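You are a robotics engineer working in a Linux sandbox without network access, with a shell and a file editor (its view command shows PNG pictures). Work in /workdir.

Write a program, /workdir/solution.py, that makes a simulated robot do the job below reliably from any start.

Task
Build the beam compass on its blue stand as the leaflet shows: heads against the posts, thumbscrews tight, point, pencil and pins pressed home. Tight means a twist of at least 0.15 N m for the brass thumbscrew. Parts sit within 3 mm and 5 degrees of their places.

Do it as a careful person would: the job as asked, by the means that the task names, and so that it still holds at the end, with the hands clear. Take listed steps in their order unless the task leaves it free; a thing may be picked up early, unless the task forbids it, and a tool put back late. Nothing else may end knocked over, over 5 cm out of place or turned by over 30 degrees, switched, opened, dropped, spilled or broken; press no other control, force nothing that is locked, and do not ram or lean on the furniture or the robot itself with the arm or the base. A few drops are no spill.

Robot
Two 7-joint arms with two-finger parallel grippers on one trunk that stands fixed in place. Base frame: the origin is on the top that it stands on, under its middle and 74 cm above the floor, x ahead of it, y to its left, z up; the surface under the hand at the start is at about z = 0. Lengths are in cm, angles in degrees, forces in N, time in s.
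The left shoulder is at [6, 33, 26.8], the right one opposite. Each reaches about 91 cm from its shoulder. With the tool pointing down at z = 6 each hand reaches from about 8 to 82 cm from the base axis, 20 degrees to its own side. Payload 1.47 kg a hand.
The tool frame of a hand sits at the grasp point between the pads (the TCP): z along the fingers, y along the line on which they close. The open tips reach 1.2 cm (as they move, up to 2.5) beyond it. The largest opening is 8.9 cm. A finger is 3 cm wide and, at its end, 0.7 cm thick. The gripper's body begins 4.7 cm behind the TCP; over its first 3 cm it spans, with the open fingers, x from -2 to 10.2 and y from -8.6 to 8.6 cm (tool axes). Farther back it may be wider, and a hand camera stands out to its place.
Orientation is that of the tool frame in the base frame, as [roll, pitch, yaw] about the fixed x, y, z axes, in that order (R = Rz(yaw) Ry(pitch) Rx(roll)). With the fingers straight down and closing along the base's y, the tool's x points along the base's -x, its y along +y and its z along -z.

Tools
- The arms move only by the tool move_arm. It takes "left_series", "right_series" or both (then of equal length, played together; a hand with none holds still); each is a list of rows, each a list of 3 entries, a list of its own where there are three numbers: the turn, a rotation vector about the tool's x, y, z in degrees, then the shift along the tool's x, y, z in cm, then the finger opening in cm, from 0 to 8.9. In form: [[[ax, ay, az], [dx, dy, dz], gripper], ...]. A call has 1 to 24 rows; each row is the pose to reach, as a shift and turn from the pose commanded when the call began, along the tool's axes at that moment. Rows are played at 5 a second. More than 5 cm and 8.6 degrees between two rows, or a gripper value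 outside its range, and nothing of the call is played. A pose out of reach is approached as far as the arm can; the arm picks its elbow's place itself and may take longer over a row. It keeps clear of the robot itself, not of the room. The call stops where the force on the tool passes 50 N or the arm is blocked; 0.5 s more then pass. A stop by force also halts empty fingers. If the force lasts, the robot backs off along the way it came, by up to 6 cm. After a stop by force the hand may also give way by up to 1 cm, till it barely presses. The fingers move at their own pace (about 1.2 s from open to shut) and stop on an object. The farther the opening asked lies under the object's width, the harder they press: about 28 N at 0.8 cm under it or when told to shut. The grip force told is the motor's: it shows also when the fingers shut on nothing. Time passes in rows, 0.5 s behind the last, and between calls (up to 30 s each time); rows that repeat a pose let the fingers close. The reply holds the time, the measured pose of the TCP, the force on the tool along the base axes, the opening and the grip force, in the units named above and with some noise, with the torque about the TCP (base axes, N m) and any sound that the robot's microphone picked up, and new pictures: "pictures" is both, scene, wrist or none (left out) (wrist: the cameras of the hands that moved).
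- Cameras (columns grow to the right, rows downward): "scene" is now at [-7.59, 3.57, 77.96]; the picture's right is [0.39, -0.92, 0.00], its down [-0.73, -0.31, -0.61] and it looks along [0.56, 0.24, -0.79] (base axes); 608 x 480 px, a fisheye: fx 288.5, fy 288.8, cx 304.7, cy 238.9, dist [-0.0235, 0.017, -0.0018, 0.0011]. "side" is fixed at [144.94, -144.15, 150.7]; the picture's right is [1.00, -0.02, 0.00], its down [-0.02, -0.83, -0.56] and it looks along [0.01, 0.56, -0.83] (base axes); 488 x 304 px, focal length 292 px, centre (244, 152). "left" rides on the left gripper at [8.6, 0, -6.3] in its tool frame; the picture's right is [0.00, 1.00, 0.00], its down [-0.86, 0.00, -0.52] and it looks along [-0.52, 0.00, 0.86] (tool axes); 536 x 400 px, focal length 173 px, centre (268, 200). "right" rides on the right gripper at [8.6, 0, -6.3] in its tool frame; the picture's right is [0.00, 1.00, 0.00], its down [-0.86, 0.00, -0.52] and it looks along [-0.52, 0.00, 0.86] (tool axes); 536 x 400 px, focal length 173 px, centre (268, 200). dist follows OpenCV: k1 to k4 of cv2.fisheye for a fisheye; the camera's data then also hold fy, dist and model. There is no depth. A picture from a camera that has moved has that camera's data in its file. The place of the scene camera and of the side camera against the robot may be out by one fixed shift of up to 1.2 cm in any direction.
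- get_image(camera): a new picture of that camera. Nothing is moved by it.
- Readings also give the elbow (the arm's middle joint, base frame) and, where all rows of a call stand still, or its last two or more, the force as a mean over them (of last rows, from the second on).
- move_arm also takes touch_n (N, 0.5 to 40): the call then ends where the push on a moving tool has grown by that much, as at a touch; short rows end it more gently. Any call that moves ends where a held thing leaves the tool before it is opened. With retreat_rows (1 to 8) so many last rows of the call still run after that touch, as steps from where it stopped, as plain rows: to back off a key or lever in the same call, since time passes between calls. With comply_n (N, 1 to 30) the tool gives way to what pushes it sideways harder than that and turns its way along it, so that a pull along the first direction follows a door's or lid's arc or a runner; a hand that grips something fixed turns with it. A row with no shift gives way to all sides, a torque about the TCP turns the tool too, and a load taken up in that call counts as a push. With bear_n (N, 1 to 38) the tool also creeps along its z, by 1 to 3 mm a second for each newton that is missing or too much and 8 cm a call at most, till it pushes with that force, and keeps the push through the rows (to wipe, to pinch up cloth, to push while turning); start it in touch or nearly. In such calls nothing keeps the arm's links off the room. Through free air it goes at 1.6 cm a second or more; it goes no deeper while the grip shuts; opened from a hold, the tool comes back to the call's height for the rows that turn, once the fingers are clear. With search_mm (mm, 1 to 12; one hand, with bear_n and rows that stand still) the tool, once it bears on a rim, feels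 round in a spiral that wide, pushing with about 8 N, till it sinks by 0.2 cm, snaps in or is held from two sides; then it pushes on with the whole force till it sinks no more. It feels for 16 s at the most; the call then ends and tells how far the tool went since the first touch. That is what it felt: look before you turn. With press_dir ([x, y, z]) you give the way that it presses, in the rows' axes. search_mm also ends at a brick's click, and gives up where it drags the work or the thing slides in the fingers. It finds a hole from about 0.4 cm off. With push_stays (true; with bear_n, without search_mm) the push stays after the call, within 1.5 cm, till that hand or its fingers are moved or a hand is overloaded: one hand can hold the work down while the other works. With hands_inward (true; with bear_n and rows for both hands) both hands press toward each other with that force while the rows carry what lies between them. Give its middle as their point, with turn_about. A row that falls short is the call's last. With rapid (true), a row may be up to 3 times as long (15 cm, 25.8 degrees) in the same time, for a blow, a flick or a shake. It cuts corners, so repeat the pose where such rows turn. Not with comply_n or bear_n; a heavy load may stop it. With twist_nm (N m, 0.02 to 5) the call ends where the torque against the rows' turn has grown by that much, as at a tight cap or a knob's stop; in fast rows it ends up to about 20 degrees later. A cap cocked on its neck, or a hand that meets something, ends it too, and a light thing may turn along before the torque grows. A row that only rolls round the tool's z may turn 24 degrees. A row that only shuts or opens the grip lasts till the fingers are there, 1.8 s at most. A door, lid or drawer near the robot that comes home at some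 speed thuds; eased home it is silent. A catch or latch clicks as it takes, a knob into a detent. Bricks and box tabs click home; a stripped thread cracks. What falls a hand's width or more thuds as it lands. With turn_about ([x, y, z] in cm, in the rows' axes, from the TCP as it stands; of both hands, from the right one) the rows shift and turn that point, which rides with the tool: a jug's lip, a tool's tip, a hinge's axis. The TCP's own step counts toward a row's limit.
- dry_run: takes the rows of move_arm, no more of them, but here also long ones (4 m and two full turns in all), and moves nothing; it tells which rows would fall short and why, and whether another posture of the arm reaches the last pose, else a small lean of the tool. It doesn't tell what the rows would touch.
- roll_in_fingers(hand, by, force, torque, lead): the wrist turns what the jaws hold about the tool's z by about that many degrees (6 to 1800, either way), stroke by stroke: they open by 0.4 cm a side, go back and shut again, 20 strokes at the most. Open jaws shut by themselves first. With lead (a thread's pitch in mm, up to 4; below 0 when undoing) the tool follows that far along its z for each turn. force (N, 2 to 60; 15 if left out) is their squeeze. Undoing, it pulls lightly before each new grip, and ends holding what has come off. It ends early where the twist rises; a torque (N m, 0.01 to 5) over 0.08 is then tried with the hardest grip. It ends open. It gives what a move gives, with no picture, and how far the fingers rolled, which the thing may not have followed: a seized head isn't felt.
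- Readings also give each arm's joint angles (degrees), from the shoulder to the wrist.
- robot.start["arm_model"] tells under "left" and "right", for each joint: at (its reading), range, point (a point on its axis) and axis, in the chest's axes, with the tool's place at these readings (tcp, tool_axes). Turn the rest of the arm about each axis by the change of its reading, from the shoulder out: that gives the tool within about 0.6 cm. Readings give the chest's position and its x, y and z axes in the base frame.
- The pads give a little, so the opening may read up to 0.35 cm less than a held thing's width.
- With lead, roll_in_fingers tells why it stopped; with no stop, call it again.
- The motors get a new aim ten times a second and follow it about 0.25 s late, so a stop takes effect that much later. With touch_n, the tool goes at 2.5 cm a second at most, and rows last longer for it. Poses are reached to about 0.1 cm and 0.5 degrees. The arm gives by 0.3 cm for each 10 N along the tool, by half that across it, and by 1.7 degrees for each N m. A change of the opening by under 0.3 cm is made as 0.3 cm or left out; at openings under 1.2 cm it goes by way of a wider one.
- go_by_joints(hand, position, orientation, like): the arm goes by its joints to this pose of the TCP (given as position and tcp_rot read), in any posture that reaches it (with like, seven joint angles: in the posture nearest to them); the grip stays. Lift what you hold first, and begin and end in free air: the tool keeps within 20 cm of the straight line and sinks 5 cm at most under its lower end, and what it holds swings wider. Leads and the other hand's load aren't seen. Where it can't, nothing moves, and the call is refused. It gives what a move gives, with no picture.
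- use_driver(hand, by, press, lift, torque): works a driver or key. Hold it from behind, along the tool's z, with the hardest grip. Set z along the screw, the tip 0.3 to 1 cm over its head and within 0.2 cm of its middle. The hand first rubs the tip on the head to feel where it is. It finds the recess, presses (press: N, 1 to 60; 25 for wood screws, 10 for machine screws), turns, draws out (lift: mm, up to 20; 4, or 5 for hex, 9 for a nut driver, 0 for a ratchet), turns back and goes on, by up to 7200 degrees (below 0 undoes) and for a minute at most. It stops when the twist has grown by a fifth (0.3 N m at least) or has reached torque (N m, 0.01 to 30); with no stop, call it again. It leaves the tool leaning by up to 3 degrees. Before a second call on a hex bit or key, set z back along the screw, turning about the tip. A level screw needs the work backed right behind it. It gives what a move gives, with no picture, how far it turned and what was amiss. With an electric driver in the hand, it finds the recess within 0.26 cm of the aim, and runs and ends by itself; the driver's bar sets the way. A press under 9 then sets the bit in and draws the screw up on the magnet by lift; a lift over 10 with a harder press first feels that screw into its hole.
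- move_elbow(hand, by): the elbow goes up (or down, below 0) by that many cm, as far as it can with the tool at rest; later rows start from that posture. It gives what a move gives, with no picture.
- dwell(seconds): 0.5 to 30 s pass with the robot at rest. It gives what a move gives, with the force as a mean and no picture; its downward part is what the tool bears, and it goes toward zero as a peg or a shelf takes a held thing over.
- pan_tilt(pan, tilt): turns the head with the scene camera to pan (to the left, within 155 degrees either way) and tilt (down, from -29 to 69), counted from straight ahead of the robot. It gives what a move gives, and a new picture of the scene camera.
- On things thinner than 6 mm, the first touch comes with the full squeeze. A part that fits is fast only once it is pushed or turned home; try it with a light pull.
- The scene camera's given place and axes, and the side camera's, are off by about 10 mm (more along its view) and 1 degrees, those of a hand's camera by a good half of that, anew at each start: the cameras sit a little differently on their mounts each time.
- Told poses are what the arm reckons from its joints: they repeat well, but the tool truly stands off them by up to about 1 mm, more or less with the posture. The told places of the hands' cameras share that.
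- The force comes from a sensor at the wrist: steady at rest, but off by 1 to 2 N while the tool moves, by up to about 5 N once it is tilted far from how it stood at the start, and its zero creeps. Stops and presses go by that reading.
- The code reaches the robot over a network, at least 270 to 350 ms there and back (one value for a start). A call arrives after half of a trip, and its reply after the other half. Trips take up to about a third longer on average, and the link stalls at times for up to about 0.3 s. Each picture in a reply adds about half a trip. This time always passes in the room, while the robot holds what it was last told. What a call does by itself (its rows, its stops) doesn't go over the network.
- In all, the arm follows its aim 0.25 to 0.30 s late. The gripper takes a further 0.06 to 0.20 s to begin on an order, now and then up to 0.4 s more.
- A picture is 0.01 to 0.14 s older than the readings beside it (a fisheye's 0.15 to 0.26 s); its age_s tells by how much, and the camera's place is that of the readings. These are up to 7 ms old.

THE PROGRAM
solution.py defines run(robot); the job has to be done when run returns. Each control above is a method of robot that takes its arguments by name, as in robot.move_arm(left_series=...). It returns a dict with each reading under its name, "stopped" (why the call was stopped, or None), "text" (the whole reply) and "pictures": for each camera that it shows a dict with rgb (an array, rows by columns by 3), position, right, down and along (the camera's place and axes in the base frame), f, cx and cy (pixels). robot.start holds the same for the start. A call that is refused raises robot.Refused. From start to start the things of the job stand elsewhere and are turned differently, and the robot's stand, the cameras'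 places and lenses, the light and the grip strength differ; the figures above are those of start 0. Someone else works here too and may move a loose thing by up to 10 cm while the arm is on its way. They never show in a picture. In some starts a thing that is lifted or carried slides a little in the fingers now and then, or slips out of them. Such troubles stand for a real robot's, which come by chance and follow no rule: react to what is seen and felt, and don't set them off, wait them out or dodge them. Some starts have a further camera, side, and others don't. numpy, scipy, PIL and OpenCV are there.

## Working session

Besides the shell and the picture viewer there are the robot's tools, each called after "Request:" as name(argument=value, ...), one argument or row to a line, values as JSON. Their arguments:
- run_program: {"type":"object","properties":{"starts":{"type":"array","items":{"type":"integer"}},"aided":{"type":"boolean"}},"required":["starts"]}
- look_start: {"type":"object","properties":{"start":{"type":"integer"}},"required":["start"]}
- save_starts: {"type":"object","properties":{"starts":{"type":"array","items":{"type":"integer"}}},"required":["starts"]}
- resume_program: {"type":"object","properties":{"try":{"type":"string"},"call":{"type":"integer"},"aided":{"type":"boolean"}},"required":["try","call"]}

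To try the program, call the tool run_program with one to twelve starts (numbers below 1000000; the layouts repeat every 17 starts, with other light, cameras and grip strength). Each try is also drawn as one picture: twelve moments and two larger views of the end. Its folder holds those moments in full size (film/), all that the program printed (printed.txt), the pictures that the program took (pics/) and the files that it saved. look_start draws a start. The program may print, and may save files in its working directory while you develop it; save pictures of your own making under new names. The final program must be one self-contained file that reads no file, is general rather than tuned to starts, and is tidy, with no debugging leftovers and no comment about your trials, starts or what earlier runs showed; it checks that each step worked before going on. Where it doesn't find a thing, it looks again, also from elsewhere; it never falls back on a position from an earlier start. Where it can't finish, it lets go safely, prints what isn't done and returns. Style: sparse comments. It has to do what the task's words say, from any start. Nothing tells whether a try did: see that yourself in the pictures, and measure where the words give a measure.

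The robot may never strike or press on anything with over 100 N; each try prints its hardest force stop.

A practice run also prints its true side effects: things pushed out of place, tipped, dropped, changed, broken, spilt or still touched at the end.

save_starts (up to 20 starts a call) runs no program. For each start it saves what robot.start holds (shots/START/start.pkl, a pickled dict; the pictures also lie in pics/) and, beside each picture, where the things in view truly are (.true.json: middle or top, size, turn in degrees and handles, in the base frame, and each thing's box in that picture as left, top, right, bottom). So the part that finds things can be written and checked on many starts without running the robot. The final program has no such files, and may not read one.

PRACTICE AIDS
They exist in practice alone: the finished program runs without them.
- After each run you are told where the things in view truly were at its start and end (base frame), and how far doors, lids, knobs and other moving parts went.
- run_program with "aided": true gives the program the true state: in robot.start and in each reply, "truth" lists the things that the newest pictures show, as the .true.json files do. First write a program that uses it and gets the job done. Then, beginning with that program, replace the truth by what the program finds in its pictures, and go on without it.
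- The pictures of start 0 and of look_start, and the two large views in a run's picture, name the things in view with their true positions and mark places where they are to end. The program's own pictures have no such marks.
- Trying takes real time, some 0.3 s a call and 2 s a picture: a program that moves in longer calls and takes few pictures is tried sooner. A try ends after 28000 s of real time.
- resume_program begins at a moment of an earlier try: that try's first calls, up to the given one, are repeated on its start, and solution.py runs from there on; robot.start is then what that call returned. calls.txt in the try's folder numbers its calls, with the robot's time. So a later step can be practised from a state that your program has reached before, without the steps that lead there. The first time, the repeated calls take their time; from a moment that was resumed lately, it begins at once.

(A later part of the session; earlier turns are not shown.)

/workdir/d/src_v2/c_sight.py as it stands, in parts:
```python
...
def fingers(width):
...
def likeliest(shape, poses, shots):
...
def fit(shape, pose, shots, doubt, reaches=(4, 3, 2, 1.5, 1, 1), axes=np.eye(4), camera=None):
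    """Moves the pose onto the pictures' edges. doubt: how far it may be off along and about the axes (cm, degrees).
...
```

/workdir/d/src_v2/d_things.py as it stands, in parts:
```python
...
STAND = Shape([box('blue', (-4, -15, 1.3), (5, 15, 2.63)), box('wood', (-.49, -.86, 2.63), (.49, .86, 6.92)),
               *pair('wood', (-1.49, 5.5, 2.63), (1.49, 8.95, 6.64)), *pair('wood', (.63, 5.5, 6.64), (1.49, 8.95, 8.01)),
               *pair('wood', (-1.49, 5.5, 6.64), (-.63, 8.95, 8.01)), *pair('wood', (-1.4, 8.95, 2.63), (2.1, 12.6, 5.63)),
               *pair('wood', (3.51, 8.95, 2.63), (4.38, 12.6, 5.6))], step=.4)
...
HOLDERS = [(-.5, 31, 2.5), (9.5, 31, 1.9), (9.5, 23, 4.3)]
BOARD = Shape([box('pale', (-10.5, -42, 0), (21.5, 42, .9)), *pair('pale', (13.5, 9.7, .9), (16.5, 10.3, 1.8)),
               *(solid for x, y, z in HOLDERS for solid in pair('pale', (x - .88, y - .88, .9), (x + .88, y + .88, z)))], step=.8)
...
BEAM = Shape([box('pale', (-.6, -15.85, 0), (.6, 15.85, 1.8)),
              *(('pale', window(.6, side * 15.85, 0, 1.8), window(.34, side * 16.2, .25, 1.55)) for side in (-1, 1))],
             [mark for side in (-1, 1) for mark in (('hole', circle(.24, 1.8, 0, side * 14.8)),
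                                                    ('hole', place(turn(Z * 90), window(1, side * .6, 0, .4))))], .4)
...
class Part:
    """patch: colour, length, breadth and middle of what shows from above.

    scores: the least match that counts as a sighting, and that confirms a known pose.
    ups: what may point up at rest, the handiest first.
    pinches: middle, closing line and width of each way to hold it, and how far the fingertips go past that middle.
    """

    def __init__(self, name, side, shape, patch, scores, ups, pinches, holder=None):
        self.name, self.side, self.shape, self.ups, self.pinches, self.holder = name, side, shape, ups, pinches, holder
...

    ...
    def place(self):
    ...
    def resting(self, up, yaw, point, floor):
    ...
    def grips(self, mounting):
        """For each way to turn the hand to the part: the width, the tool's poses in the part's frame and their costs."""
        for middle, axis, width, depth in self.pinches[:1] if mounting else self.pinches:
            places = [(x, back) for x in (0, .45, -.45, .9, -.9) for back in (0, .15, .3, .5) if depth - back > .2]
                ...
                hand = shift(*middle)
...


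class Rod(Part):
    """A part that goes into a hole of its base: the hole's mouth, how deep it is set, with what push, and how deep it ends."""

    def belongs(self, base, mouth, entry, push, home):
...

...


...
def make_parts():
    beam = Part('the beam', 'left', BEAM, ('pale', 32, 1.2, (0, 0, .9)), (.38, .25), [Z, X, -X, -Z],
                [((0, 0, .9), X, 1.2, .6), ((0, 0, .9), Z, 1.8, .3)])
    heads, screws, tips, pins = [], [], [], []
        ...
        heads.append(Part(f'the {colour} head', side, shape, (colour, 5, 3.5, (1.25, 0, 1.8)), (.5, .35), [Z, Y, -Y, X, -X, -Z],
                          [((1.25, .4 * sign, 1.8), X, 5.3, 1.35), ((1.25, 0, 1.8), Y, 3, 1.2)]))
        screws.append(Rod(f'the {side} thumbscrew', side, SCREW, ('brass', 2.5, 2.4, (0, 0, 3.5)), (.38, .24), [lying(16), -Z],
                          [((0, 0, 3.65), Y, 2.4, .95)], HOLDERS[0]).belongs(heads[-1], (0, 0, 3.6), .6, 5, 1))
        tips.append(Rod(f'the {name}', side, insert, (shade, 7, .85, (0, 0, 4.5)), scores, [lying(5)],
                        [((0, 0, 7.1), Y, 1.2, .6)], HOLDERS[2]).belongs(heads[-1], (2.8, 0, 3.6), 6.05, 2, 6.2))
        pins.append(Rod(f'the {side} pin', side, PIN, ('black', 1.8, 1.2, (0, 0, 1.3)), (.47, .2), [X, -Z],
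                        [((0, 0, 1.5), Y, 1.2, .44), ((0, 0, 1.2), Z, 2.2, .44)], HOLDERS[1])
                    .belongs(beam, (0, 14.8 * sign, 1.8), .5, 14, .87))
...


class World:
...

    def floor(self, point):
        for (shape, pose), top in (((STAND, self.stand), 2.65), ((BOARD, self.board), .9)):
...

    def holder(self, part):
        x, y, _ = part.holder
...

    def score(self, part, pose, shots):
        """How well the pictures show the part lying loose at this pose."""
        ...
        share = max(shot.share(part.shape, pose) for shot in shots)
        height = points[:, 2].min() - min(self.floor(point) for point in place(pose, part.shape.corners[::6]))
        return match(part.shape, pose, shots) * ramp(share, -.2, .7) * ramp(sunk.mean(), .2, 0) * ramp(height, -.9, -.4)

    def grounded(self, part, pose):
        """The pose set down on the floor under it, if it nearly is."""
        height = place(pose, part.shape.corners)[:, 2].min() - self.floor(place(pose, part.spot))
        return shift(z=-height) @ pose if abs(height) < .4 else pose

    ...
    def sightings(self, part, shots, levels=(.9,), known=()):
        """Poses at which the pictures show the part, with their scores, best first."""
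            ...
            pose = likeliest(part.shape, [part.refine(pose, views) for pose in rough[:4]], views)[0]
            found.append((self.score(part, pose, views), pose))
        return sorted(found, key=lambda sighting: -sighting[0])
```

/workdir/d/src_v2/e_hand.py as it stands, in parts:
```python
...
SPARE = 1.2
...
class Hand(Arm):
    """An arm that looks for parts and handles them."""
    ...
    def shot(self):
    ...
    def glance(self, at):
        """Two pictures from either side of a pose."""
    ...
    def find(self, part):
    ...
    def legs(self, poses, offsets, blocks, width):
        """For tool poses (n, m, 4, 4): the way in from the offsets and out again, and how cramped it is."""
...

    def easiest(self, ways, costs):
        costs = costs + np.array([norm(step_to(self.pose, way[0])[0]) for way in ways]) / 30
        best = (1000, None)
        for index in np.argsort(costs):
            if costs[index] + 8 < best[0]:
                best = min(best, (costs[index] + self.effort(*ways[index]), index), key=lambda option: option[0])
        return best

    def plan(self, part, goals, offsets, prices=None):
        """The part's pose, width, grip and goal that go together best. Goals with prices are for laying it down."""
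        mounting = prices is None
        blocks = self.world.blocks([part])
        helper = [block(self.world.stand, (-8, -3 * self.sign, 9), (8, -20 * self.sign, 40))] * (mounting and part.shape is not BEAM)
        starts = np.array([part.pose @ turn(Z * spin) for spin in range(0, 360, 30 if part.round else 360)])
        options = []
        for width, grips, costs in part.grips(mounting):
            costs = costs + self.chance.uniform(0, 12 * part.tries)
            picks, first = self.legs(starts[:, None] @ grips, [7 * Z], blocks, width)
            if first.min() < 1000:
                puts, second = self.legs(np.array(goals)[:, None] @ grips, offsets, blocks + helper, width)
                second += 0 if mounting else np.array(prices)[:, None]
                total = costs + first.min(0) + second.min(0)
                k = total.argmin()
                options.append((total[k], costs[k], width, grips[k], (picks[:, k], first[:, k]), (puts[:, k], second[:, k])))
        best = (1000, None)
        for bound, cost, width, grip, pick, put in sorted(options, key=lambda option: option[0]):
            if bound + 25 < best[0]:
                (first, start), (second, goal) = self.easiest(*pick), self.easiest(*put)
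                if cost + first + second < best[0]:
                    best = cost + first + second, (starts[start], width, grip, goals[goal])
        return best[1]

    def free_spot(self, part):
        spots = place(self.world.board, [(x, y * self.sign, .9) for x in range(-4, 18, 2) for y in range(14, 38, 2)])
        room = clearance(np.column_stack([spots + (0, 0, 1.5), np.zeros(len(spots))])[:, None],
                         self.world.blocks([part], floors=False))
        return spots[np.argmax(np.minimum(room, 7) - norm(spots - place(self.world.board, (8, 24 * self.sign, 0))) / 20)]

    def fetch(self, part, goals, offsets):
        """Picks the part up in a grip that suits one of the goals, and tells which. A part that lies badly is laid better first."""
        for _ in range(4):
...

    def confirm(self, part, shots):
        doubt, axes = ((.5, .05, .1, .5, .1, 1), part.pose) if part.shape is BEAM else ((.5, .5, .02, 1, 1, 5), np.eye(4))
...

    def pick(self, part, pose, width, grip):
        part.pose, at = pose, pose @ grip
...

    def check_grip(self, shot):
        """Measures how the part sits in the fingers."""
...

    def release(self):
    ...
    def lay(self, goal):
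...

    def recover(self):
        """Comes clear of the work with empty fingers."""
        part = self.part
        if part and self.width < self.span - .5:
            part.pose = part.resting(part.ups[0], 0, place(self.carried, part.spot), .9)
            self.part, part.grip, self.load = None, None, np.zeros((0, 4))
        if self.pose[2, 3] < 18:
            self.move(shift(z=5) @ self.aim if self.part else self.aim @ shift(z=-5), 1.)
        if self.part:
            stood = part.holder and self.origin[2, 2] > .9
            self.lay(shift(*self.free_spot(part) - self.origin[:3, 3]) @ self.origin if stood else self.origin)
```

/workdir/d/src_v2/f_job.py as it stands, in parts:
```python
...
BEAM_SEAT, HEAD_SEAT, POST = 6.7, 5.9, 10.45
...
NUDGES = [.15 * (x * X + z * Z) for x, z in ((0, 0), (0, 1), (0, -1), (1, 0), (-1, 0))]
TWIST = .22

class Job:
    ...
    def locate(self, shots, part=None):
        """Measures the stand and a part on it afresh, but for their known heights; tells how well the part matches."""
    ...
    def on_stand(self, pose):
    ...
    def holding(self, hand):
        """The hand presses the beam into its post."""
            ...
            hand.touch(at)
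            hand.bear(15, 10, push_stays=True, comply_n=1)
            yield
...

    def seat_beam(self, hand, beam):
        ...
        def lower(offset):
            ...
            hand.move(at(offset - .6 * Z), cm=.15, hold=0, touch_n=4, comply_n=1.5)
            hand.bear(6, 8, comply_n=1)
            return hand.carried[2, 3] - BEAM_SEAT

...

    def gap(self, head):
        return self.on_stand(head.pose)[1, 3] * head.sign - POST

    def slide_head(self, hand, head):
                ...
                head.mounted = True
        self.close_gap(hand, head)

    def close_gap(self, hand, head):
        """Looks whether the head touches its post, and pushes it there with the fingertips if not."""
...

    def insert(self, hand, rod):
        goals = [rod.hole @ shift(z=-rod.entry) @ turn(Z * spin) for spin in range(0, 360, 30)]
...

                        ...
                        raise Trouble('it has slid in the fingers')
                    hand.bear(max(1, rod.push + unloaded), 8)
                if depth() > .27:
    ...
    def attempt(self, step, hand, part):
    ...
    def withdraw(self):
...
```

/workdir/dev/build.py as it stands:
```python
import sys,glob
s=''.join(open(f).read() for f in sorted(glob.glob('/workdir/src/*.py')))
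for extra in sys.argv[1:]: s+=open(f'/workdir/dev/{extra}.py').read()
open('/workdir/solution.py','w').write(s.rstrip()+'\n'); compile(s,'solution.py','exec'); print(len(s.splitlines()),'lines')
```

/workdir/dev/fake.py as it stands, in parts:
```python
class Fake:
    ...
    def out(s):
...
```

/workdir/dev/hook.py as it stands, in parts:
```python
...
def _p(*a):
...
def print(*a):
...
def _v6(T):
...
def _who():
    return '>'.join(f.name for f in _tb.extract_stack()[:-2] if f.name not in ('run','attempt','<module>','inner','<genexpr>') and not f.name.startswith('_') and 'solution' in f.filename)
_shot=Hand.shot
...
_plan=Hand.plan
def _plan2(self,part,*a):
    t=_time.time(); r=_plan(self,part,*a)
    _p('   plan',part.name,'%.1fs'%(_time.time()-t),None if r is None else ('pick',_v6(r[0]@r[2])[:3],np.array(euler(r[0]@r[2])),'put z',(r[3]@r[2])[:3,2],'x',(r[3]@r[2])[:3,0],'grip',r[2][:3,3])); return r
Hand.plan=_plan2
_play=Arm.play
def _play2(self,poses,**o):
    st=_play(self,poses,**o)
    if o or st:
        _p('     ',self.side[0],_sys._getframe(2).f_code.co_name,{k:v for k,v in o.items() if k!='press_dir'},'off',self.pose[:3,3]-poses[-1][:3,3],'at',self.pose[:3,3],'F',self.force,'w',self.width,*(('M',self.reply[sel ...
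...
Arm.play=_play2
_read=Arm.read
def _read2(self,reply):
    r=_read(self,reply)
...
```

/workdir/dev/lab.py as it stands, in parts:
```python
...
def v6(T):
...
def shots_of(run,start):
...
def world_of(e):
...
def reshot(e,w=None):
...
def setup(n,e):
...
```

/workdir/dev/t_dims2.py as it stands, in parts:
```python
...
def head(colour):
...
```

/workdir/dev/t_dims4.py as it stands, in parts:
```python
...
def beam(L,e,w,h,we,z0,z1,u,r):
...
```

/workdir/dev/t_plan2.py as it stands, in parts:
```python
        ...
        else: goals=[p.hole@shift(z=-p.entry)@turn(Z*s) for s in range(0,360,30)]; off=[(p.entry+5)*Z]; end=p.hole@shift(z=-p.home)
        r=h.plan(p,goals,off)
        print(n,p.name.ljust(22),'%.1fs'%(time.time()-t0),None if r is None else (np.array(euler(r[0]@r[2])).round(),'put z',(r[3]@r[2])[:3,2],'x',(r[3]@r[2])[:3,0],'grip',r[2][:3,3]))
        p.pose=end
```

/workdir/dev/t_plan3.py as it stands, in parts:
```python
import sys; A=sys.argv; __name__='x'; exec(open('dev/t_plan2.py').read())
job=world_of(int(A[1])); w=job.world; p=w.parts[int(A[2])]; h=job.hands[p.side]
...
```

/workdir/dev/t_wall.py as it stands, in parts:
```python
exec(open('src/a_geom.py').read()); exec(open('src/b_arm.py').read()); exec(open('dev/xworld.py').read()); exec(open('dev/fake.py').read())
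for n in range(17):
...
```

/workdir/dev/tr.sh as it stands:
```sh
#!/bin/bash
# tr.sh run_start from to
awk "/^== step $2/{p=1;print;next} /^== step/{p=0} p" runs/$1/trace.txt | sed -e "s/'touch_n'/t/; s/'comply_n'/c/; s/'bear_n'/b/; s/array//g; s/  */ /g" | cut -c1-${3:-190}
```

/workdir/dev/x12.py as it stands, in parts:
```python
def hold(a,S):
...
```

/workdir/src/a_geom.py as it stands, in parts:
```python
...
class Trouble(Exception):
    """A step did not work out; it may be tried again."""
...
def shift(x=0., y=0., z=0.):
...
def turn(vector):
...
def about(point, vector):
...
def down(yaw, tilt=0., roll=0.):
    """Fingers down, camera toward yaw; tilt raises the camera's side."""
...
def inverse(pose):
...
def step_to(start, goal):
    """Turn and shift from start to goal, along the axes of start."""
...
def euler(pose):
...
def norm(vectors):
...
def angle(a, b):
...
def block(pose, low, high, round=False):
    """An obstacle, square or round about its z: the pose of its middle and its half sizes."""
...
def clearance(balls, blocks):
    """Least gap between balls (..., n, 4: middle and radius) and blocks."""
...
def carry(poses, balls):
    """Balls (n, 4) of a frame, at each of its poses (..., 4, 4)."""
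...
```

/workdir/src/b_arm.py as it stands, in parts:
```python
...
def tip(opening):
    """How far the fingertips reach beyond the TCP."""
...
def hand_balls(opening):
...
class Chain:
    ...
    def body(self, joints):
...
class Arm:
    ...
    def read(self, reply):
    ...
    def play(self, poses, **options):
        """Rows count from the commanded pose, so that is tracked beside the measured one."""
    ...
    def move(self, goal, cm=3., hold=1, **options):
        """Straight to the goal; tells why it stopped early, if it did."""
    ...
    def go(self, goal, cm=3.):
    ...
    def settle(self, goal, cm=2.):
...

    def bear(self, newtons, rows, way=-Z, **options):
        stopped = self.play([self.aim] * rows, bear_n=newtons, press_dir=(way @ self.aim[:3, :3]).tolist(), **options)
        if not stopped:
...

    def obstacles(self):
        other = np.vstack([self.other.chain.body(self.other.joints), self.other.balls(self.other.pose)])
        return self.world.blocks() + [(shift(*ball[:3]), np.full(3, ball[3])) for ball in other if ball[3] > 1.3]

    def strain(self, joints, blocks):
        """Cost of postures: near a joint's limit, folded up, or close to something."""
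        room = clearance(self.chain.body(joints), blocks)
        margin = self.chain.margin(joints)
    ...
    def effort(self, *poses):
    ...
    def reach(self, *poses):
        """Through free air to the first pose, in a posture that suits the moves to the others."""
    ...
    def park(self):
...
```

```bash
cd /workdir; python3 - <<'E'
s=open('src/d_things.py').read()
s=s.replace("pinches: middle, closing line and width of each way to hold it, and how far the fingertips go past that middle.",
            "pinches: middle, closing line and width of each way to hold it, and how far past that middle the fingertips may end.")
old=s[s.index("        for middle, axis, width, depth in self.pinches"):s.index("class Rod(")]
new='''        for middle, axis, width, (most, least) in self.pinches[:1] if mounting else self.pinches:
            places = [(x, back) for x in (0, .45, -.45, .9, -.9) for back in (0, .15, .3, .5) if most - back >= least]
            for lean, y in itertools.product(range(0, 360, 15), [axis] if self.round else [axis, -axis]):
                z = place(turn(axis * lean), X if axis is Z else -Z)
                hand = shift(*middle)
                hand[:3, :3] = np.column_stack([np.cross(y, z), y, z])
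                if not mounting or (hand[2, 0] > .99 and self.round) or lean == 0:
                    costs = [3 * abs(x) + 15 * back / (most - least + .2) + 4 * (hand[1, 0] * self.sign > .5) for x, back in places]
                    yield width, np.array([hand @ shift(x, 0, most - back - tip(width)) for x, back in places]), np.array(costs)


'''
s=s.replace(old,new)
s=s.replace("[((0, 0, .9), X, 1.2, .6), ((0, 0, .9), Z, 1.8, .3)]","[((0, 0, .9), X, 1.2, (.6, .2)), ((0, 0, .9), Z, 1.8, (.3, .2))]")
s=s.replace("X, 5.3, 1.35), ((1.25, 0, 1.8), Y, 3, 1.2)]","X, 5.3, (1.35, .2)), ((1.25, 0, 1.8), Y, 3, (1.2, .2))]")
s=s.replace("[((0, 0, 3.65), Y, 2.4, .95)], HOLDERS[0]).belongs(","[((0, 0, 3.65), Y, 2.4, (.95, .2)), ((0, 0, 3.65), Z, 1, (-.55, -.75))], HOLDERS[0])\n                      .belongs(")
s=s.replace("Y, 1.2, .6)], HOLDERS[2]","Y, 1.2, (.6, .2))], HOLDERS[2]")
s=s.replace("Y, 1.2, .44), ((0, 0, 1.2), Z, 2.2, .44)]","Y, 1.2, (.44, .2)), ((0, 0, 1.2), Z, 2.2, (.44, .2))]")
s=s.replace('''            found.append((self.score(part, pose, views), pose))
''','''            askew = fit(part.shape, pose, views, (1, 1, 1, 12, 12, 12), (6, 5, 4, 3, 2, 1.5, 1, 1))
            found.append(max((self.score(part, pose, views), pose), (.8 * self.score(part, askew, views), askew),
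                             key=lambda sighting: sighting[0]))
''')
open('src/d_things.py','w').write(s)
E
cat > dev/t_ask.py <<'E'
import sys; sys.path.insert(0,'dev')
from lab import *
E=shots_of(32,11)
idx=[i for i,e in enumerate(E) if 'tighten' in e['tag'] and e['side']=='left' and 'close_ups' in e['tag']]
print(idx)
for a in idx[:8:2]:
    w=world_of(E[a]); shots=[reshot(E[a],w),reshot(E[a+1],w)]; p=w.parts[4]
    t=[t for t in E[a]['truth'] if 'screw' in t['name'] and t['centre'][1]>0]
    for sc,pose in w.sightings(p,shots,known=[p.pose] if p.pose is not None else [])[:2]: print(a,'%.2f'%sc,place(pose,p.shape.centre),pose[:3,2],t and (t[0]['centre'],t[0]['tilt']))
E
python3 dev/t_ask.py
```

```text
[55, 56, 58, 59, 60, 61, 63, 64, 65, 66, 69, 70, 72, 73, 75, 76, 78, 79, 80, 81, 87, 88, 92, 93, 95, 96, 97, 98, 100, 101, 102, 103, 106, 107, 109, 110, 112, 113, 115, 116, 117, 118, 124, 125, 127, 128, 130, 131, 132, 133, 136, 137, 139, 140, 142, 143, 145, 146, 147, 148, 154, 155, 157, 158, 160, 161, 162, 163, 166, 167, 169, 170, 172, 173, 175, 176, 177, 178, 184, 185, 187, 188, 190, 191, 192, 193, 196, 197, 199, 200, 202, 203, 205, 206, 207, 208, 214, 215, 217, 218, 219, 220, 222, 223, 224, 225, 228, 229, 231, 232, 234, 235, 237, 238, 239, 240]
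55 0.38 [42.52 36.99  1.19] [-0.5  -0.68  0.54] ([42.5, 37.0, 1.3], 58)
55 0.38 [42.52 36.99  1.19] [-0.5  -0.68  0.54] ([42.5, 37.0, 1.3], 58)
58 0.43 [42.52 36.95  1.18] [-0.5  -0.67  0.54] ([42.5, 37.0, 1.3], 58)
58 0.43 [42.51 36.96  1.18] [-0.5  -0.67  0.54] ([42.5, 37.0, 1.3], 58)
60 0.39 [42.52 36.96  1.15] [-0.49 -0.67  0.55] ([42.5, 37.0, 1.3], 58)
60 0.38 [42.52 36.96  1.16] [-0.5  -0.67  0.55] ([42.5, 37.0, 1.3], 58)
63 0.41 [42.55 36.97  1.27] [-0.5  -0.68  0.54] ([42.5, 37.0, 1.3], 58)
63 0.41 [42.54 36.97  1.27] [-0.51 -0.68  0.53] ([42.5, 37.0, 1.3], 58)
```

```bash
cd /workdir; python3 - <<'E'
s=open('src/d_things.py').read()
s=s.replace('''            found.append(max((self.score(part, pose, views), pose), (.8 * self.score(part, askew, views), askew),
                             key=lambda sighting: sighting[0]))
''','''            level, leaning = self.score(part, pose, views), .9 * self.score(part, askew, views)
            found.append((leaning, askew) if leaning > 1.12 * level else (level, pose))
''')
old=s[s.index("    def floor("):s.index("    def holder(")]
new='''    def floor(self, points):
        top = 0.
        for shape, pose, level in ((BOARD, self.board, .9), (STAND, self.stand, 2.65)):
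            local, hull = place(inverse(pose), points)[..., :2], shape.hulls[0][:, :2]
            top = np.where(((local > hull.min(0)) & (local < hull.max(0))).all(-1), level, top)
        return top

'''
s=s.replace(old,new)
s=s.replace("min(self.floor(point) for point in place(pose, part.shape.corners[::6]))","self.floor(points).min()")
s=s.replace('''        height = place(pose, part.shape.corners)[:, 2].min() - self.floor(place(pose, part.spot))
''','''        points = place(pose, part.shape.points)
        height = (points[:, 2] - self.floor(points)).min()
''')
open('src/d_things.py','w').write(s)

s=open('src/e_hand.py').read()
old=s[s.index("    def easiest("):s.index("    def confirm(")]
new='''    def easiest(self, ways, costs):
        costs = costs + np.array([norm(step_to(self.pose, way[0])[0]) for way in ways]) / 30
        best = (1000, None)
        for rank, index in enumerate(np.argsort(costs)):
            if costs[index] + 8 < best[0] and (rank < 4 or best[0] > costs[index] + 60):
                best = min(best, (costs[index] + self.effort(*ways[index]), index), key=lambda option: option[0])
        return best

    def plan(self, part, pose, goals, offsets, prices=None):
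        """The least cost of taking the part from this pose to a goal, and the pose, width, grip and goal that give it.

        Goals with prices are for laying it down.
        """
        mounting = prices is None
        blocks = self.world.blocks([part])
        helper = [block(self.world.stand, (-8, -3 * self.sign, 9), (8, -20 * self.sign, 40))] * (mounting and part.shape is not BEAM)
        starts = np.array([pose @ turn(Z * spin) for spin in range(0, 360, 30 if part.round else 360)])
        options = []
        for width, grips, costs in part.grips(mounting):
            costs = costs + self.chance.uniform(0, 12 * part.tries)
            picks, first = self.legs(starts[:, None] @ grips, [7 * Z], blocks, width)
            if first.min() < 1000:
                puts, second = self.legs(np.array(goals)[:, None] @ grips, offsets, blocks + helper, width)
                second += 0 if mounting else np.array(prices)[:, None]
                total = costs + first.min(0) + second.min(0)
                k = total.argmin()
                options.append((total[k], costs[k], width, grips[k], (picks[:, k], first[:, k]), (puts[:, k], second[:, k])))
        best = (1000, None)
        for bound, cost, width, grip, pick, put in sorted(options, key=lambda option: option[0]):
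            if bound + 25 < best[0]:
                (first, start), (second, goal) = self.easiest(*pick), self.easiest(*put)
                if cost + first + second < best[0]:
                    best = cost + first + second, (starts[start], width, grip, goals[goal])
        return best

    def free_spot(self, part):
        long = part.shape is BEAM
        spots = np.array([(x, y * self.sign, .9) for x in range(-4, 19, 2) for y in range(0, 4 if long else 38, 2)])
        points = place(self.world.board, spots[:, None] + np.linspace(-15 * long, 15 * long, 21)[:, None] * Y + 1.5 * Z)
        room = clearance(np.dstack([points, np.zeros(points.shape[:2])]), self.world.blocks([part], floors=False))
        return place(self.world.board, spots[np.argmax(np.minimum(room, 7) - norm(spots - (8, 24 * self.sign, 0)) / 20)])

    def fetch(self, part, goals, offsets):
        """Picks the part up in a grip that suits one of the goals, and tells which. A part that lies badly is laid better first."""
        for _ in range(5):
            self.find(part)
            if plan := self.plan(part, part.pose, goals, offsets)[1]:
                self.pick(part, *plan[:3])
                return plan[3]
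            if not (self.roll(part) if part.shape is BEAM and part.pose[2, 2] < .7 else self.rearrange(part, goals, offsets)):
                self.shove(part)
        raise Trouble('no grip suits it')

    def rearrange(self, part, goals, offsets):
        """Lays the part on a free spot, as handily as it can be laid; tells whether there was a way to."""
        spot = self.free_spot(part)
        for up in part.ups:
            rests = [part.resting(up, yaw, spot, .9) for yaw in range(0, 360, 180 if part.shape is BEAM else 45)]
            prices = [self.plan(part, rest, goals, offsets)[0] if up is part.ups[0] else 0 for rest in rests]
            if plan := self.plan(part, part.pose, rests, [6 * Z], prices)[1]:
                self.pick(part, *plan[:3])
                self.lay(plan[3])
                return True
            if angle(up, part.pose[2, :3]) < 30:
                break
        return False

    def roll(self, beam):
        """Turns the beam a quarter about its length by passing it to the other hand; tells whether it could be taken."""
        other = self.other
        if not (plan := self.plan(beam, beam.pose, [shift(z=10) @ beam.pose], [Z], [0])[1]):
            return False
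        self.pick(beam, *plan[:3])
        middle, width = place(self.world.board, (9, 3 * self.sign, 20)), 3 - self.span
        level = max((beam.resting(np.round(self.origin[2, :3]), yaw, middle, middle[2]) for yaw in (0, 180)),
                    key=lambda pose: (pose @ beam.grip)[1, 0] * self.sign)
        middle, half = place(level, beam.spot), Y * math.copysign(45, -level[0, 2])
        give = about(middle, half) @ level @ beam.grip
        take = shift(*middle - 11 * self.sign * Y) @ turn(-half) @ down(-90 * self.sign) @ shift(z=self.span / 2 - .3 - tip(width))
        other.reach(take @ shift(z=-9), take)
        other.grip(width + 2 * SPARE)
        self.reach(give, give @ shift(z=-5))
        self.check_grip(self.shot())
        other.settle(self.carried @ inverse(about(middle, half) @ level) @ take, 1.)
        other.grip(0)
        if abs(other.width - width) > .35:
            other.grip(width + 2 * SPARE)
            raise Trouble('the other hand did not close on it')
        self.release()
        rolled = about(middle, 2 * half) @ level
        other.hold(beam, width, inverse(beam.pose) @ other.pose, beam.resting(np.round(rolled[2, :3]), 0, self.free_spot(beam), .9))
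        self.park()
        other.lay(other.origin if other.origin[1, 1] * rolled[1, 1] > 0 else about(place(other.origin, beam.spot), 180 * Z) @ other.origin)
        other.park()
        return True

    def shove(self, part):
        """Pushes the part a little way toward free room with the shut fingers, or topples it if it stands on its head."""
        points, balls = place(part.pose, part.shape.points), carry(part.pose, part.shape.balls())
        height = points[:, 2].max() - 1.2 if part.round and part.pose[2, 2] < -.9 else self.world.floor(points).max() + .3
        blocks, walls, ways = self.world.blocks([part]), self.world.blocks([part], floors=False), []
        for yaw, spin in itertools.product(range(0, 360, 15), (0, 90, 180, 270)):
            way = place(turn(Z * yaw), X)
            pose = shift(*part.place[:2], height + tip(0)) @ down(yaw + spin)
            backs = np.array([shift(*-back * way) @ pose for back in np.arange(1, 19, .5)])
            start = backs[np.argmax(clearance(carry(backs, hand_balls(0)), part.shape.blocks(part.pose)) > .4)]
            path = np.array([shift(z=7) @ start] + [shift(*cm * way) @ start for cm in range(5)])
            room = clearance(balls + np.arange(5)[:, None, None] * np.append(way, 0), walls)
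            if clearance(carry(path, hand_balls(0)), blocks).min() > .15 and room.min() > min(0, room[0]) - .2:
                ways.append((min(room[-1], 3) - norm((start - pose)[:3, 3]) / 4 + self.chance.uniform(0, .5), path, way))
        for _, path, way in sorted(ways, key=lambda option: -option[0]):
            if self.world.floor(part.place + 7 * way) >= self.world.floor(part.place) and self.effort(*path) < 100:
                self.reach(*path)
                self.grip(0)
                if not self.move(path[1], cm=.4, touch_n=4):
                    self.move(path[-1], cm=.3, touch_n=4)
                    self.go(shift(*-.5 * way) @ self.aim)
                    part.pose = shift(*(self.pose - path[1])[:2, 3]) @ part.pose
                return self.go(shift(z=7) @ self.aim)
        raise Trouble('it lies where the fingers do not get at it')

'''
s=s.replace(old,new)
old=s[s.index("    def pick("):s.index("    def check_grip(")]
new='''    def hold(self, part, width, grip, origin):
        self.part, self.span, self.origin, part.grip = part, width, origin, grip
        self.load = carry(inverse(grip), part.shape.balls())

    def grasp(self, part, width, grip):
        """Closes in on the part from a little way back along the fingers, checking its place on the way."""
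        self.grip(width + SPARE)
        shots = [self.shot()]
        at = self.confirm(part, shots) @ grip
        stopped = self.move(at @ shift(z=-1), cm=.5, hold=0, touch_n=5) or self.move(at, cm=.2, touch_n=5)
        short = step_to(self.pose, at)[1][2]
        if stopped and short > .3:
            raise Trouble('the fingers met something on the way to it')
        at = self.confirm(part, shots + [self.shot()]) @ grip
        self.settle(at @ shift(z=-max(short, 0) - .05) if stopped else at)
        self.grip(0)
        if abs(self.width - width) > .35:
            self.grip(width + SPARE)
            raise Trouble('the fingers did not close on it')
        self.hold(part, width, grip @ shift(*step_to(at, self.pose)[1] * (1, 0, 1)), part.pose)

    def pick(self, part, pose, width, grip):
        part.pose, at = pose, pose @ grip
        self.reach(at @ shift(z=-6), at, shift(z=7) @ at)
        self.grasp(part, width, grip)
        self.go(shift(z=7) @ self.aim)

'''
s=s.replace(old,new)
old=s[s.index("    def recover("):]
new='''    def recover(self):
        """Comes clear of the work with empty fingers."""
        part = self.part
        if part and part.mounted:
            self.release()
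        elif part and self.width < self.span - .5:
            part.pose = part.resting(part.ups[0], 0, place(self.carried, part.spot), .9)
            self.part, part.grip, self.load = None, None, np.zeros((0, 4))
        if self.pose[2, 3] < 18 or self.other.part:
            self.move(shift(z=5) @ self.aim if self.part else self.aim @ shift(z=-5), 1.)
        if self.part:
            stood = part.holder and self.origin[2, 2] > .9
            self.lay(shift(*self.free_spot(part) - self.origin[:3, 3]) @ self.origin if stood else self.origin)

'''
s=s.replace(old,new)
open('src/e_hand.py','w').write(s)

s=open('src/f_job.py').read()
old=s[s.index("    def gap("):s.index("    def insert(")]
new='''    def gap(self, head, pose=None):
        return self.on_stand(head.pose if pose is None else pose)[1, 3] * head.sign - POST

    def on_beam(self, head, gap):
        return self.beam.pose @ shift(0, (POST + gap) * head.sign - self.on_stand(self.beam.pose)[1, 3], HEAD_SEAT - BEAM_SEAT)

    def feed(self, hand, head, goal):
        """Slides the held head inward till the gap to its post is that small, rocking it where it catches; tells if it got there."""
        inward, stuck = self.world.stand[:3, 1] * -head.sign, 0
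        for axis in (X, Z, Y) * 5:
            before = self.gap(head, hand.carried)
            hand.move(shift(*(before - goal + .7) * inward) @ hand.aim, cm=.15, touch_n=4, comply_n=1.5)
            if self.gap(head, hand.carried) > goal and hand.width > 5:
                bore = place(hand.carried, (0, 0, 1.7))
                hand.bear(4, [about(bore, axis * spin) @ hand.aim for spin in ROCKING], inward)
            if hand.width < 5:
                raise Trouble('it has slipped out of the fingers')
            gap = self.gap(head, hand.carried)
            stuck = stuck + 1 if gap > before - .15 else 0
            if gap < goal or stuck > 2:
                return gap < goal
        return False

    def thread(self, hand, head):
        outward = self.world.stand[:3, 1] * head.sign

        def at(gap):
            return self.on_beam(head, gap) @ head.grip

        hand.fetch(head, [self.on_beam(head, 0)], [8.2 * outward + 5 * Z, 8.2 * outward])
        hand.reach(shift(z=5) @ at(8.2), at(8.2), at(0))
        with self.holding(hand.other):
            shots = hand.glance(shift(z=4) @ at(8.2))
            hand.check_grip(shots[-1])
            hand.go(at(8.2))
            shots.append(hand.shot())
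            self.locate(shots, self.beam)
            hand.check_grip(shots[-1])
            for nudge in NUDGES:
                hand.settle(shift(*nudge) @ at(7.8))
                if self.feed(hand, head, 5.8):
                    break
                hand.move(shift(*(7.8 - self.gap(head, hand.carried)) * outward) @ hand.aim, cm=.3)
            else:
                raise Trouble('it does not go on to the beam')
            head.mounted = True
            self.feed(hand, head, .2)
            hand.release()

    def slide_head(self, hand, head):
        """Puts the head on the beam if it is not yet, and takes it anew till it is seen to touch its post."""
        if not head.mounted:
            self.thread(hand, head)
        grip = shift(1.25, .6 * head.sign, 2.2 + tip(5.3)) @ down(90 * head.sign)
        for _ in range(4):
            at = self.on_beam(head, self.gap(head)) @ grip
            hand.reach(shift(z=9) @ at, at, self.on_beam(head, 0) @ grip)
            shots = hand.glance(shift(z=9) @ at)
            head.pose = likeliest(head.shape, [head.pose] + [self.on_beam(head, gap) for gap in np.arange(0, 7, .25)], shots)[0]
            if self.locate(shots, head) < head.faint:
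                head.mounted = False
                raise Trouble(f'{head.name} is not on the beam')
            if self.gap(head) < .15 + .03 * head.tries:
                return
            with self.holding(hand.other):
                hand.go(shift(z=6) @ head.pose @ grip)
                hand.grasp(head, 5.3, grip)
                self.feed(hand, head, 0)
                hand.release()
        raise Trouble(f'{head.name} does not reach its post')

'''
s=s.replace(old,new)
s=s.replace("self.close_gap(hand, head)","self.slide_head(hand, head)")
s=s.replace("TWIST = .22","ROCKING = (2, 2, -2, -2, 2, 2, -2, -2, 0, 0)\nTWIST = .22")
s=s.replace("hand.bear(15, 10, push_stays","hand.bear(15, [hand.aim] * 10, push_stays").replace("hand.bear(6, 8, comply_n=1)","hand.bear(6, [hand.aim] * 8, comply_n=1)").replace("unloaded), 8)","unloaded), [hand.aim] * 8)")
open('src/f_job.py','w').write(s)
s=open('src/b_arm.py').read()
s=s.replace('''    def bear(self, newtons, rows, way=-Z, **options):
        stopped = self.play([self.aim] * rows,''','''    def bear(self, newtons, poses, way=-Z, **options):
        stopped = self.play(poses,''')
open('src/b_arm.py','w').write(s)
E
grep -n "bear(" src/*.py | cut -c1-140
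```

```text
src/b_arm.py:155:    def bear(self, newtons, poses, way=-Z, **options):
src/f_job.py:92:            hand.bear(15, [hand.aim] * 10, push_stays=True, comply_n=1)
src/f_job.py:109:            hand.bear(6, [hand.aim] * 8, comply_n=1)
src/f_job.py:154:                hand.bear(4, [about(bore, axis * spin) @ hand.aim for spin in ROCKING], inward)
src/f_job.py:237:                    hand.bear(max(1, rod.push + unloaded), [hand.aim] * 8)
```

```bash
cd /workdir; python3 - <<'E'
s=open('src/e_hand.py').read()
old=s[s.index("        rolled = about(middle, 2 * half) @ level"):s.index("        other.park()\n        return True")]
new='''        rest = shift(*self.free_spot(beam) + self.span / 2 * Z - middle) @ about(middle, 2 * half) @ level
        other.hold(beam, width, inverse(beam.pose) @ other.pose, rest)
        self.park()
        other.lay(rest)
'''
s=s.replace(old,new)
s=s.replace('''            if self.world.floor(part.place + 7 * way) >= self.world.floor(part.place) and self.effort(*path) < 100:
''','''            ahead = part.place + 7 * way
            if self.world.floor(ahead) >= min(.9, self.world.floor(part.place)) and ahead[0] < 61 and self.effort(*path) < 100:
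''')
open('src/e_hand.py','w').write(s)
s=open('src/f_job.py').read()
s=s.replace('''            if hand.width < 5:
                raise Trouble('it has slipped''','''            if hand.width < 5:
                head.mounted = True
                raise Trouble('it has slipped''')
s=s.replace("2.2 + tip(5.3)","2 + tip(5.3)")
open('src/f_job.py','w').write(s)
s=open('src/b_arm.py').read()
old=s[s.index("    def obstacles("):s.index("    def strain(")]
new='''    def obstacles(self):
        other, half = self.other, self.other.opening / 2 + 1
        balls = np.vstack([other.chain.body(other.joints), other.balls(other.pose)])
        return (self.world.blocks() + [block(other.pose, (-1.6, -half, -6), (1.6, half, 2.6))]
                + [(shift(*ball[:3]), np.full(3, ball[3])) for ball in balls if ball[3] > 1.05])

'''
s=s.replace(old,new)
open('src/b_arm.py','w').write(s)

s=open('dev/hook.py').read()
old=s[s.index("def _plan2("):s.index("Hand.plan=_plan2")]
new='''def _plan2(self,part,*a):
    t=_time.time(); c,r=_plan(self,part,*a)
    if _sys._getframe(1).f_code.co_name!='<listcomp>' and (a[0] is part.pose):
        _p('   plan',_sys._getframe(1).f_code.co_name,part.name,'%.1fs cost %.0f'%(_time.time()-t,c),None if r is None else ('pick',_v6(r[0]@r[2])[:3],np.array(euler(r[0]@r[2])),'put z',(r[3]@r[2])[:3,2],'x',(r[3]@r[2])[:3,0],'grip',r[2][:3,3]))
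    return c,r
'''
s=s.replace(old,new)
s=s.replace('''def _play2(self,poses,**o):
    st=_play(self,poses,**o)
''','''def _note(self,kind,q0,want):
    with open('moves.pkl','ab') as f: _pickle.dump((self.side,kind,_who(),self.reply['time'],q0,want,self.joints),f)
    r=clearance(self.chain.body(self.joints),self.world.blocks())
    if r<1.5 and self.world.leaflet is not None: _p('      CLOSE %.1f'%r,self.side[0],self.joints,_who()[-50:])
def _play2(self,poses,**o):
    q0=self.joints
    st=_play(self,poses,**o); _note(self,'play',q0,poses)
''')
s=s.replace('''_read=Arm.read
''','''_swing=Arm.swing
def _swing2(self,posture,pose=None):
    q0=self.joints
    try: return _swing(self,posture,pose)
    finally: _note(self,'swing',q0,posture)
Arm.swing=_swing2
_shove=Hand.shove
def _shove2(self,part): _p('   SHOVE',part.name); return _shove(self,part)
Hand.shove=_shove2
_read=Arm.read
''')
s=s.replace("(f.name for f in _tb.extract_stack()[:-2]","(f.name for f in _tb.extract_stack()[:-1]")
open('dev/hook.py','w').write(s)
s=open('dev/t_plan2.py').read()
s=s.replace("r=h.plan(p,goals,off)","c,r=h.plan(p,p.pose,goals,off)\n        if r is None:\n            p0=p.pose; h.pick=lambda part,*a: print('   pick',np.array(euler(a[0]@a[2])),a[1]); h.lay=lambda g: print('   lay',v6(g)); print('   rearrange',h.rearrange(p,goals,off),'%.1fs'%(time.time()-t0))")
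s=s.replace("'%.1fs'%(time.time()-t0),None","'%.1fs %.0f'%(time.time()-t0,c),None")
open('dev/t_plan2.py','w').write(s)
E
(python3 dev/t_plan2.py 0 1 2 3 4 5 6 7 8 > d/p1.txt 2>&1 &) ; python3 dev/t_plan2.py 9 10 11 12 13 14 15 16 > d/p2.txt 2>&1; sleep 25; grep -h "None\|Error\|Trouble\|^  " d/p1.txt d/p2.txt | cut -c1-150; grep -c . d/p1.txt d/p2.txt; cat d/p1.txt d/p2.txt | grep -o "^[0-9]* the [a-z ]*[0-9.]*s [0-9]*" | awk '$NF>70 && $NF<1000'
```

```text
   pick [-180.     -0.     92.86] 1.2
   lay [  38.08  -17.92    1.48 -100.84  -41.77 -100.84]
   rearrange True 12.7s
0 the right pin          12.7s 1000 None
   pick [-180.   -0.  -70.] 3
   lay [  39.88  -16.12    0.9    -0.     -0.   -135.  ]
   rearrange True 17.3s
4 the dark head          17.3s 1000 None
   pick [-180.   -0.  109.] 3
   lay [ 39.88  26.12   0.9    0.     0.   135.  ]
   rearrange True 16.2s
5 the red head           16.2s 1000 None
   pick [-180.   -0.  -73.] 3
   lay [ 39.88  21.12   0.9    0.     0.   135.  ]
   rearrange True 14.8s
6 the red head           14.8s 1000 None
   pick [ 164.     0.  -164.4] 1
   lay [ 36.62 -19.62   1.19  84.33 -34.93 111.91]
   rearrange True 27.6s
6 the right thumbscrew   27.6s 1000 None
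   pick [-180.   -0.  -58.] 3
   lay [ 39.88  21.12   0.9    0.     0.   135.  ]
   rearrange True 21.6s
8 the red head           21.6s 1000 None
   pick [164.     0.    44.39] 1
   lay [ 39.    30.36   1.19  57.36 -57.36  76.11]
   rearrange True 24.6s
9 the left thumbscrew    24.6s 1000 None
   pick [-180.   -0.  -84.] 3
   lay [  39.88  -16.12    0.9    -0.     -0.   -135.  ]
   rearrange True 19.2s
10 the dark head          19.2s 1000 None
   pick [-180.   -0. -156.] 5.3
   lay [ 39.88  16.12   0.9    0.     0.   135.  ]
   rearrange True 19.2s
11 the red head           19.2s 1000 None
   pick [180.    14.   -17.14] 2.4
   lay [ 39.   -23.64   1.19  57.36 -57.36  76.11]
   rearrange True 28.4s
11 the right thumbscrew   28.4s 1000 None
   pick [-180.     -0.    -12.37] 1.2
   lay [ 38.08  17.92   1.48 100.84 -41.77 100.84]
   rearrange True 17.9s
11 the left pin           17.9s 1000 None
   pick [164.     0.   -51.54] 1
   lay [ 36.62 -14.62   1.19  84.33 -34.93 111.91]
   rearrange True 26.4s
14 the right thumbscrew   26.4s 1000 None
d/p1.txt:99
d/p2.txt:90
16 the left thumbscrew    1.6s 76
```

```bash
cd /workdir; cat > dev/ex_roll.py <<'E'

def _upset(self,hand,part):
    hand.find(part)
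    if part.shape is BEAM: assert hand.roll(part); return
    up=_UPS[part.name]
    rests=[part.resting(up,yaw,hand.free_spot(part),.9) for yaw in range(0,360,45)]
    plan=hand.plan(part,part.pose,rests,[6*Z],[0]*8)[1]
    hand.pick(part,*plan[:3]); hand.lay(plan[3])
_UPS={'the dark head':Y,'the red head':X}
def run(robot):
    job=Job(robot); P=job.world.parts; H=job.hands
    for h in H.values(): job.attempt(job.get_bearings,h,None)
    def upset(hand,part): _upset(job,hand,part)
    for step,k in ((upset,0),(job.seat_beam,0),(upset,1),(job.slide_head,1),(upset,2),(job.slide_head,2)):
        if not job.attempt(step,H[P[k].side],P[k]): break
    job.withdraw()
E
python3 dev/build.py hook ex_roll
```

```text
1634 lines
```

Request:
run_program(
  starts=[9],
  aided=true,
)

```text
start 9: the program ran to its end; ended at 500 s after 210 calls; force stops 0; side effects: none; picture: runs/047_start9/film.png
truly, at the start (base frame, cm): compass beam middle [53.4, 1.4, 2.5], turned 101.0 degrees; dark sliding head middle [40.1, -20.0, 2.7], turned -66.0 degrees; red sliding head middle [45.0, 24.5, 2.7], turned 180.0 degrees; brass thumbscrew middle [38.4, -30.2, 1.7], turned -3.0 degrees; steel centre point middle [48.5, -17.9, 4.9], turned 90.0 degrees; black stop pin middle [47.1, -34.2, 1.5], turned -103.0 degrees; brass thumbscrew middle [44.9, 35.0, 1.7], turned 60.0 degrees; blue pencil stub middle [48.6, 28.0, 4.9], turned 90.0 degrees; black stop pin middle [47.4, 39.8, 1.5], turned 111.0 degrees; compass stand middle [39.5, 5.0, 4.6], turned 90.0 degrees; compass board middle [44.5, 5.0, 2.2], turned 90.0 degrees
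truly, at the end (base frame, cm): compass beam middle [53.4, 1.3, 2.5], turned 100.0 degrees; dark sliding head middle [40.1, -20.0, 2.7], turned -66.0 degrees; red sliding head middle [45.0, 24.5, 2.7], turned 180.0 degrees; brass thumbscrew middle [38.4, -30.2, 1.7], turned -3.0 degrees; steel centre point middle [48.5, -17.9, 4.9], turned 90.0 degrees; black stop pin middle [47.1, -34.2, 1.5], turned -103.0 degrees; brass thumbscrew middle [44.9, 35.0, 1.7], turned 60.0 degrees; blue pencil stub middle [48.6, 28.0, 4.9], turned 90.0 degrees; compass stand middle [39.5, 5.0, 4.6], turned 90.0 degrees; compass board middle [44.5, 5.0, 2.2], turned 90.0 degrees
the beam: the right arm does not reach there
the beam: the right arm does not reach there
the beam: the right arm does not reach there
the beam: the right arm does not reach there
the beam: the right arm does not reach there
the beam: the right arm does not reach there
the beam: the right arm does not reach there
```

```bash
cd /workdir; dev/tr.sh 047_start9 'upset' 200 | head -16; cat > dev/t_ro.py <<'E'
import sys; sys.path.insert(0,'dev')
from lab import *
E=shots_of(47,9); e=[e for e in E if 'pick' in e['tag']][0]
f,job,h=setup(9,e); w=job.world; o=h.other; bl=w.blocks()
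for yc in (5,-5):
  for x,z in ((48,21),(42,24),(54,18),(42,30)):
    m=np.array([x,yc+3,z]); out=[]
    for hand,y in ((h,0),(o,-11)):
        for roll in (45,-45):
            at=shift(*m+y*Y)@turn(Y*roll)@down(90*hand.sign)@shift(z=-2.5)
            g,c=hand.options((at@shift(z=-9),at),bl); out.append('%s %d: %.0f %s'%(hand.side[0],roll,c[0],g[0].round()) if len(c) else 'none')
    print(yc,x,z,*out,sep=' | ')
E
python3 dev/t_ro.py
```

```text
== step upset the beam t=44 cpu 18 real 79
 shot 14 l t=82 upset>find>leads>look
 sight 0.70 0.69 0.69 0.63 beam [ 53.44 1.14 3.65 176.59 17.03 0.39] m=0.72 [14] err [ 0.05 -0.3 0.25] tilt 2
 shot 15 l t=88 upset>find>close_ups>look
 shot 16 l t=90 upset>find>close_ups>look
 sight 0.62 0.57 0.42 beam [ 53.42 1.35 1.61 0.23 -3.53 -169.06] m=0.62 [15, 16] err [ 0.02 -0.01 0.01] tilt 2
 plan roll the beam 3.3s cost 8 ('pick', ([53.4 , 1.47, 4.4 ]), ([-179.93, 2.38, 100.9 ]), 'put z', ([ 0.01, -0.04, -1. ]), 'x', ([-0.19, 0.98, -0.04]), 'grip', ([0. , 0. , 2.84]))
 shot 17 l t=102 upset>roll>pick>grasp
 confirm d=[-0.03 -0.01 -0.02] beam [ 53.39 1.34 1.54 0.24 -3.65 -168.93] m=0.82 [17] err [-0.02 -0.02 -0.06] tilt 2
 l grasp {t: 5} off [-0.02 -0.03 -0.02] at [53.34 1.48 5.36] F [ 0.2 -0.3 -0.2] w 2.45 
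 l grasp {t: 5} off [ 0.02 0.03 -0.02] at [53.39 1.49 4.36] F [0. 0. 0.2] w 2.45 
 shot 18 l t=107 upset>roll>pick>grasp
 confirm d=[0.01 0.01 0.01] beam [ 53.4 1.35 1.55 0.24 -3.61 -168.94] m=0.75 [17, 18] err [-0.01 -0.01 -0.05] tilt 2
!! the beam: the right arm does not reach there
 l lay {t: 3} off [-0.02 -0.04 -0.02] at [53.36 1.45 5.62] F [ 0.2 0.3 -0.5] w 1.21 
 l lay {t: 3} off [ 0. -0.02 0.49] at [53.38 1.47 4.36] F [0.2 0.2 0.5] w 1.21 TOUCH 
5 | 48 | 21 | none | l -45: 1062 [ 125.  -62.  -50.  144.  -87.   94. -171.] | none | r -45: 44 [ 137.  -56.  -56.  137.  -88.   95. -168.]
5 | 42 | 24 | none | l -45: 50 [ 123.  -58.  -38.  145.  -75.   96. -169.] | none | r -45: 31 [ 138.  -54.  -47.  138.  -79.  100. -164.]
5 | 54 | 18 | none | l -45: 1079 [ 159.   37. -121.  149.    8.   16.  126.] | none | r -45: 53 [ 154.   34. -113.  141.   -1.   19.  138.]
5 | 42 | 30 | none | l -45: 18 [ 36. -44.  18. 142. -28.  54. 154.] | none | r -45: 33 [ 32. -36.  26. 136. -27.  54. 158.]
-5 | 48 | 21 | none | l -45: 34 [ 148.  -51.  -64.  129.  -88.   93. -165.] | none | r -45: 145 [ 19. -43.  20. 157. -26.  29. 147.]
-5 | 42 | 24 | none | l -45: 23 [ 149.  -48.  -55.  130.  -81.  100. -162.] | none | r -45: 33 [ 39. -53.  11. 157. -32.  48. 155.]
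-5 | 54 | 18 | none | l -45: 43 [ 147.   31. -103.  133.   -7.   23.  147.] | none | r -45: 1109 [ 164.   39. -129.  155.   14.   14.  116.]
-5 | 42 | 30 | none | l -45: 45 [ 151.  -48.  -51.  122.  -79.  106. -167.] | none | r -45: 13 [ 41. -52.  10. 148. -30.  56. 150.]
```

```bash
cd /workdir; cat > dev/t_ro.py <<'E'
import sys; sys.path.insert(0,'dev')
from lab import *
E=shots_of(47,9); e=[e for e in E if 'pick' in e['tag']][0]
f,job,h=setup(9,e); w=job.world; o=h.other
for yc in (5,-5):
  w.board=w.stand=shift(39,yc,0); bl=w.blocks()
  for x,z in ((48,21),(44,24),(52,22)):
    m=np.array([x,0,z]); out=[]
    for yaw in (0,180):
        for hand,dx,cam in ((h,0,yaw),(o,-11*math.cos(math.radians(yaw)),yaw+180)):
            at=shift(*m+dx*X)@turn(X*-45*hand.sign)@down(cam)@shift(z=-2.5)
            g,c=hand.options((at@shift(z=-9),at),bl); out.append('%s %d: %.0f %s'%(hand.side[0],cam,c[0],g[0].round()) if len(c) else 'none')
    print(yc,x,z,*out,sep=' | ')
print(at[:3,2])
E
python3 dev/t_ro.py | sed 's/  */ /g'
```

```text
5 | 48 | 21 | l 0: 0 [ 77. -15. -58. 126. 38. 53. -3.] | r 180: 2 [ 108. -91. -62. 144. -56. 64. -107.] | l 180: 3 [ 103. -47. -74. 128. -8. 44. -150.] | r 360: 2 [ 56. 21. -55. 99. 64. 78. -17.]
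5 | 44 | 24 | l 0: 0 [ 80. -32. -54. 132. 19. 48. 15.] | r 180: 4 [ 108. -93. -54. 146. -53. 67. -101.] | l 180: 2 [ 97. -52. -65. 132. -12. 47. -142.] | r 360: 1 [ 63. 8. -55. 106. 55. 72. -11.]
5 | 52 | 22 | l 0: 1 [ 77. -1. -65. 115. 50. 64. -10.] | r 180: 1 [ 89. -49. -59. 140. -4. 42. -147.] | l 180: 4 [ 121. -81. -71. 115. -50. 64. -123.] | r 360: 2 [ 50. 31. -57. 87. 71. 86. -16.]
-5 | 48 | 21 | l 0: 0 [ 77. -15. -58. 126. 38. 53. -3.] | r 180: 2 [ 108. -91. -62. 144. -56. 64. -107.] | l 180: 10 [ 101. -41. -73. 128. 1. 44. -156.] | r 360: 2 [ 56. 21. -55. 99. 64. 78. -17.]
-5 | 44 | 24 | l 0: 0 [ 80. -32. -54. 132. 19. 48. 15.] | r 180: 4 [ 108. -93. -54. 146. -53. 67. -101.] | l 180: 16 [ 88. -39. -60. 133. 8. 46. -157.] | r 360: 1 [ 63. 8. -55. 106. 55. 72. -11.]
-5 | 52 | 22 | l 0: 1 [ 77. -1. -65. 115. 50. 64. -10.] | r 180: 1 [ 89. -49. -59. 140. -4. 42. -147.] | l 180: 4 [ 111. -46. -81. 119. -7. 47. -152.] | r 360: 2 [ 50. 31. -57. 87. 71. 86. -16.]
[-0. 0.71 -0.71]
```

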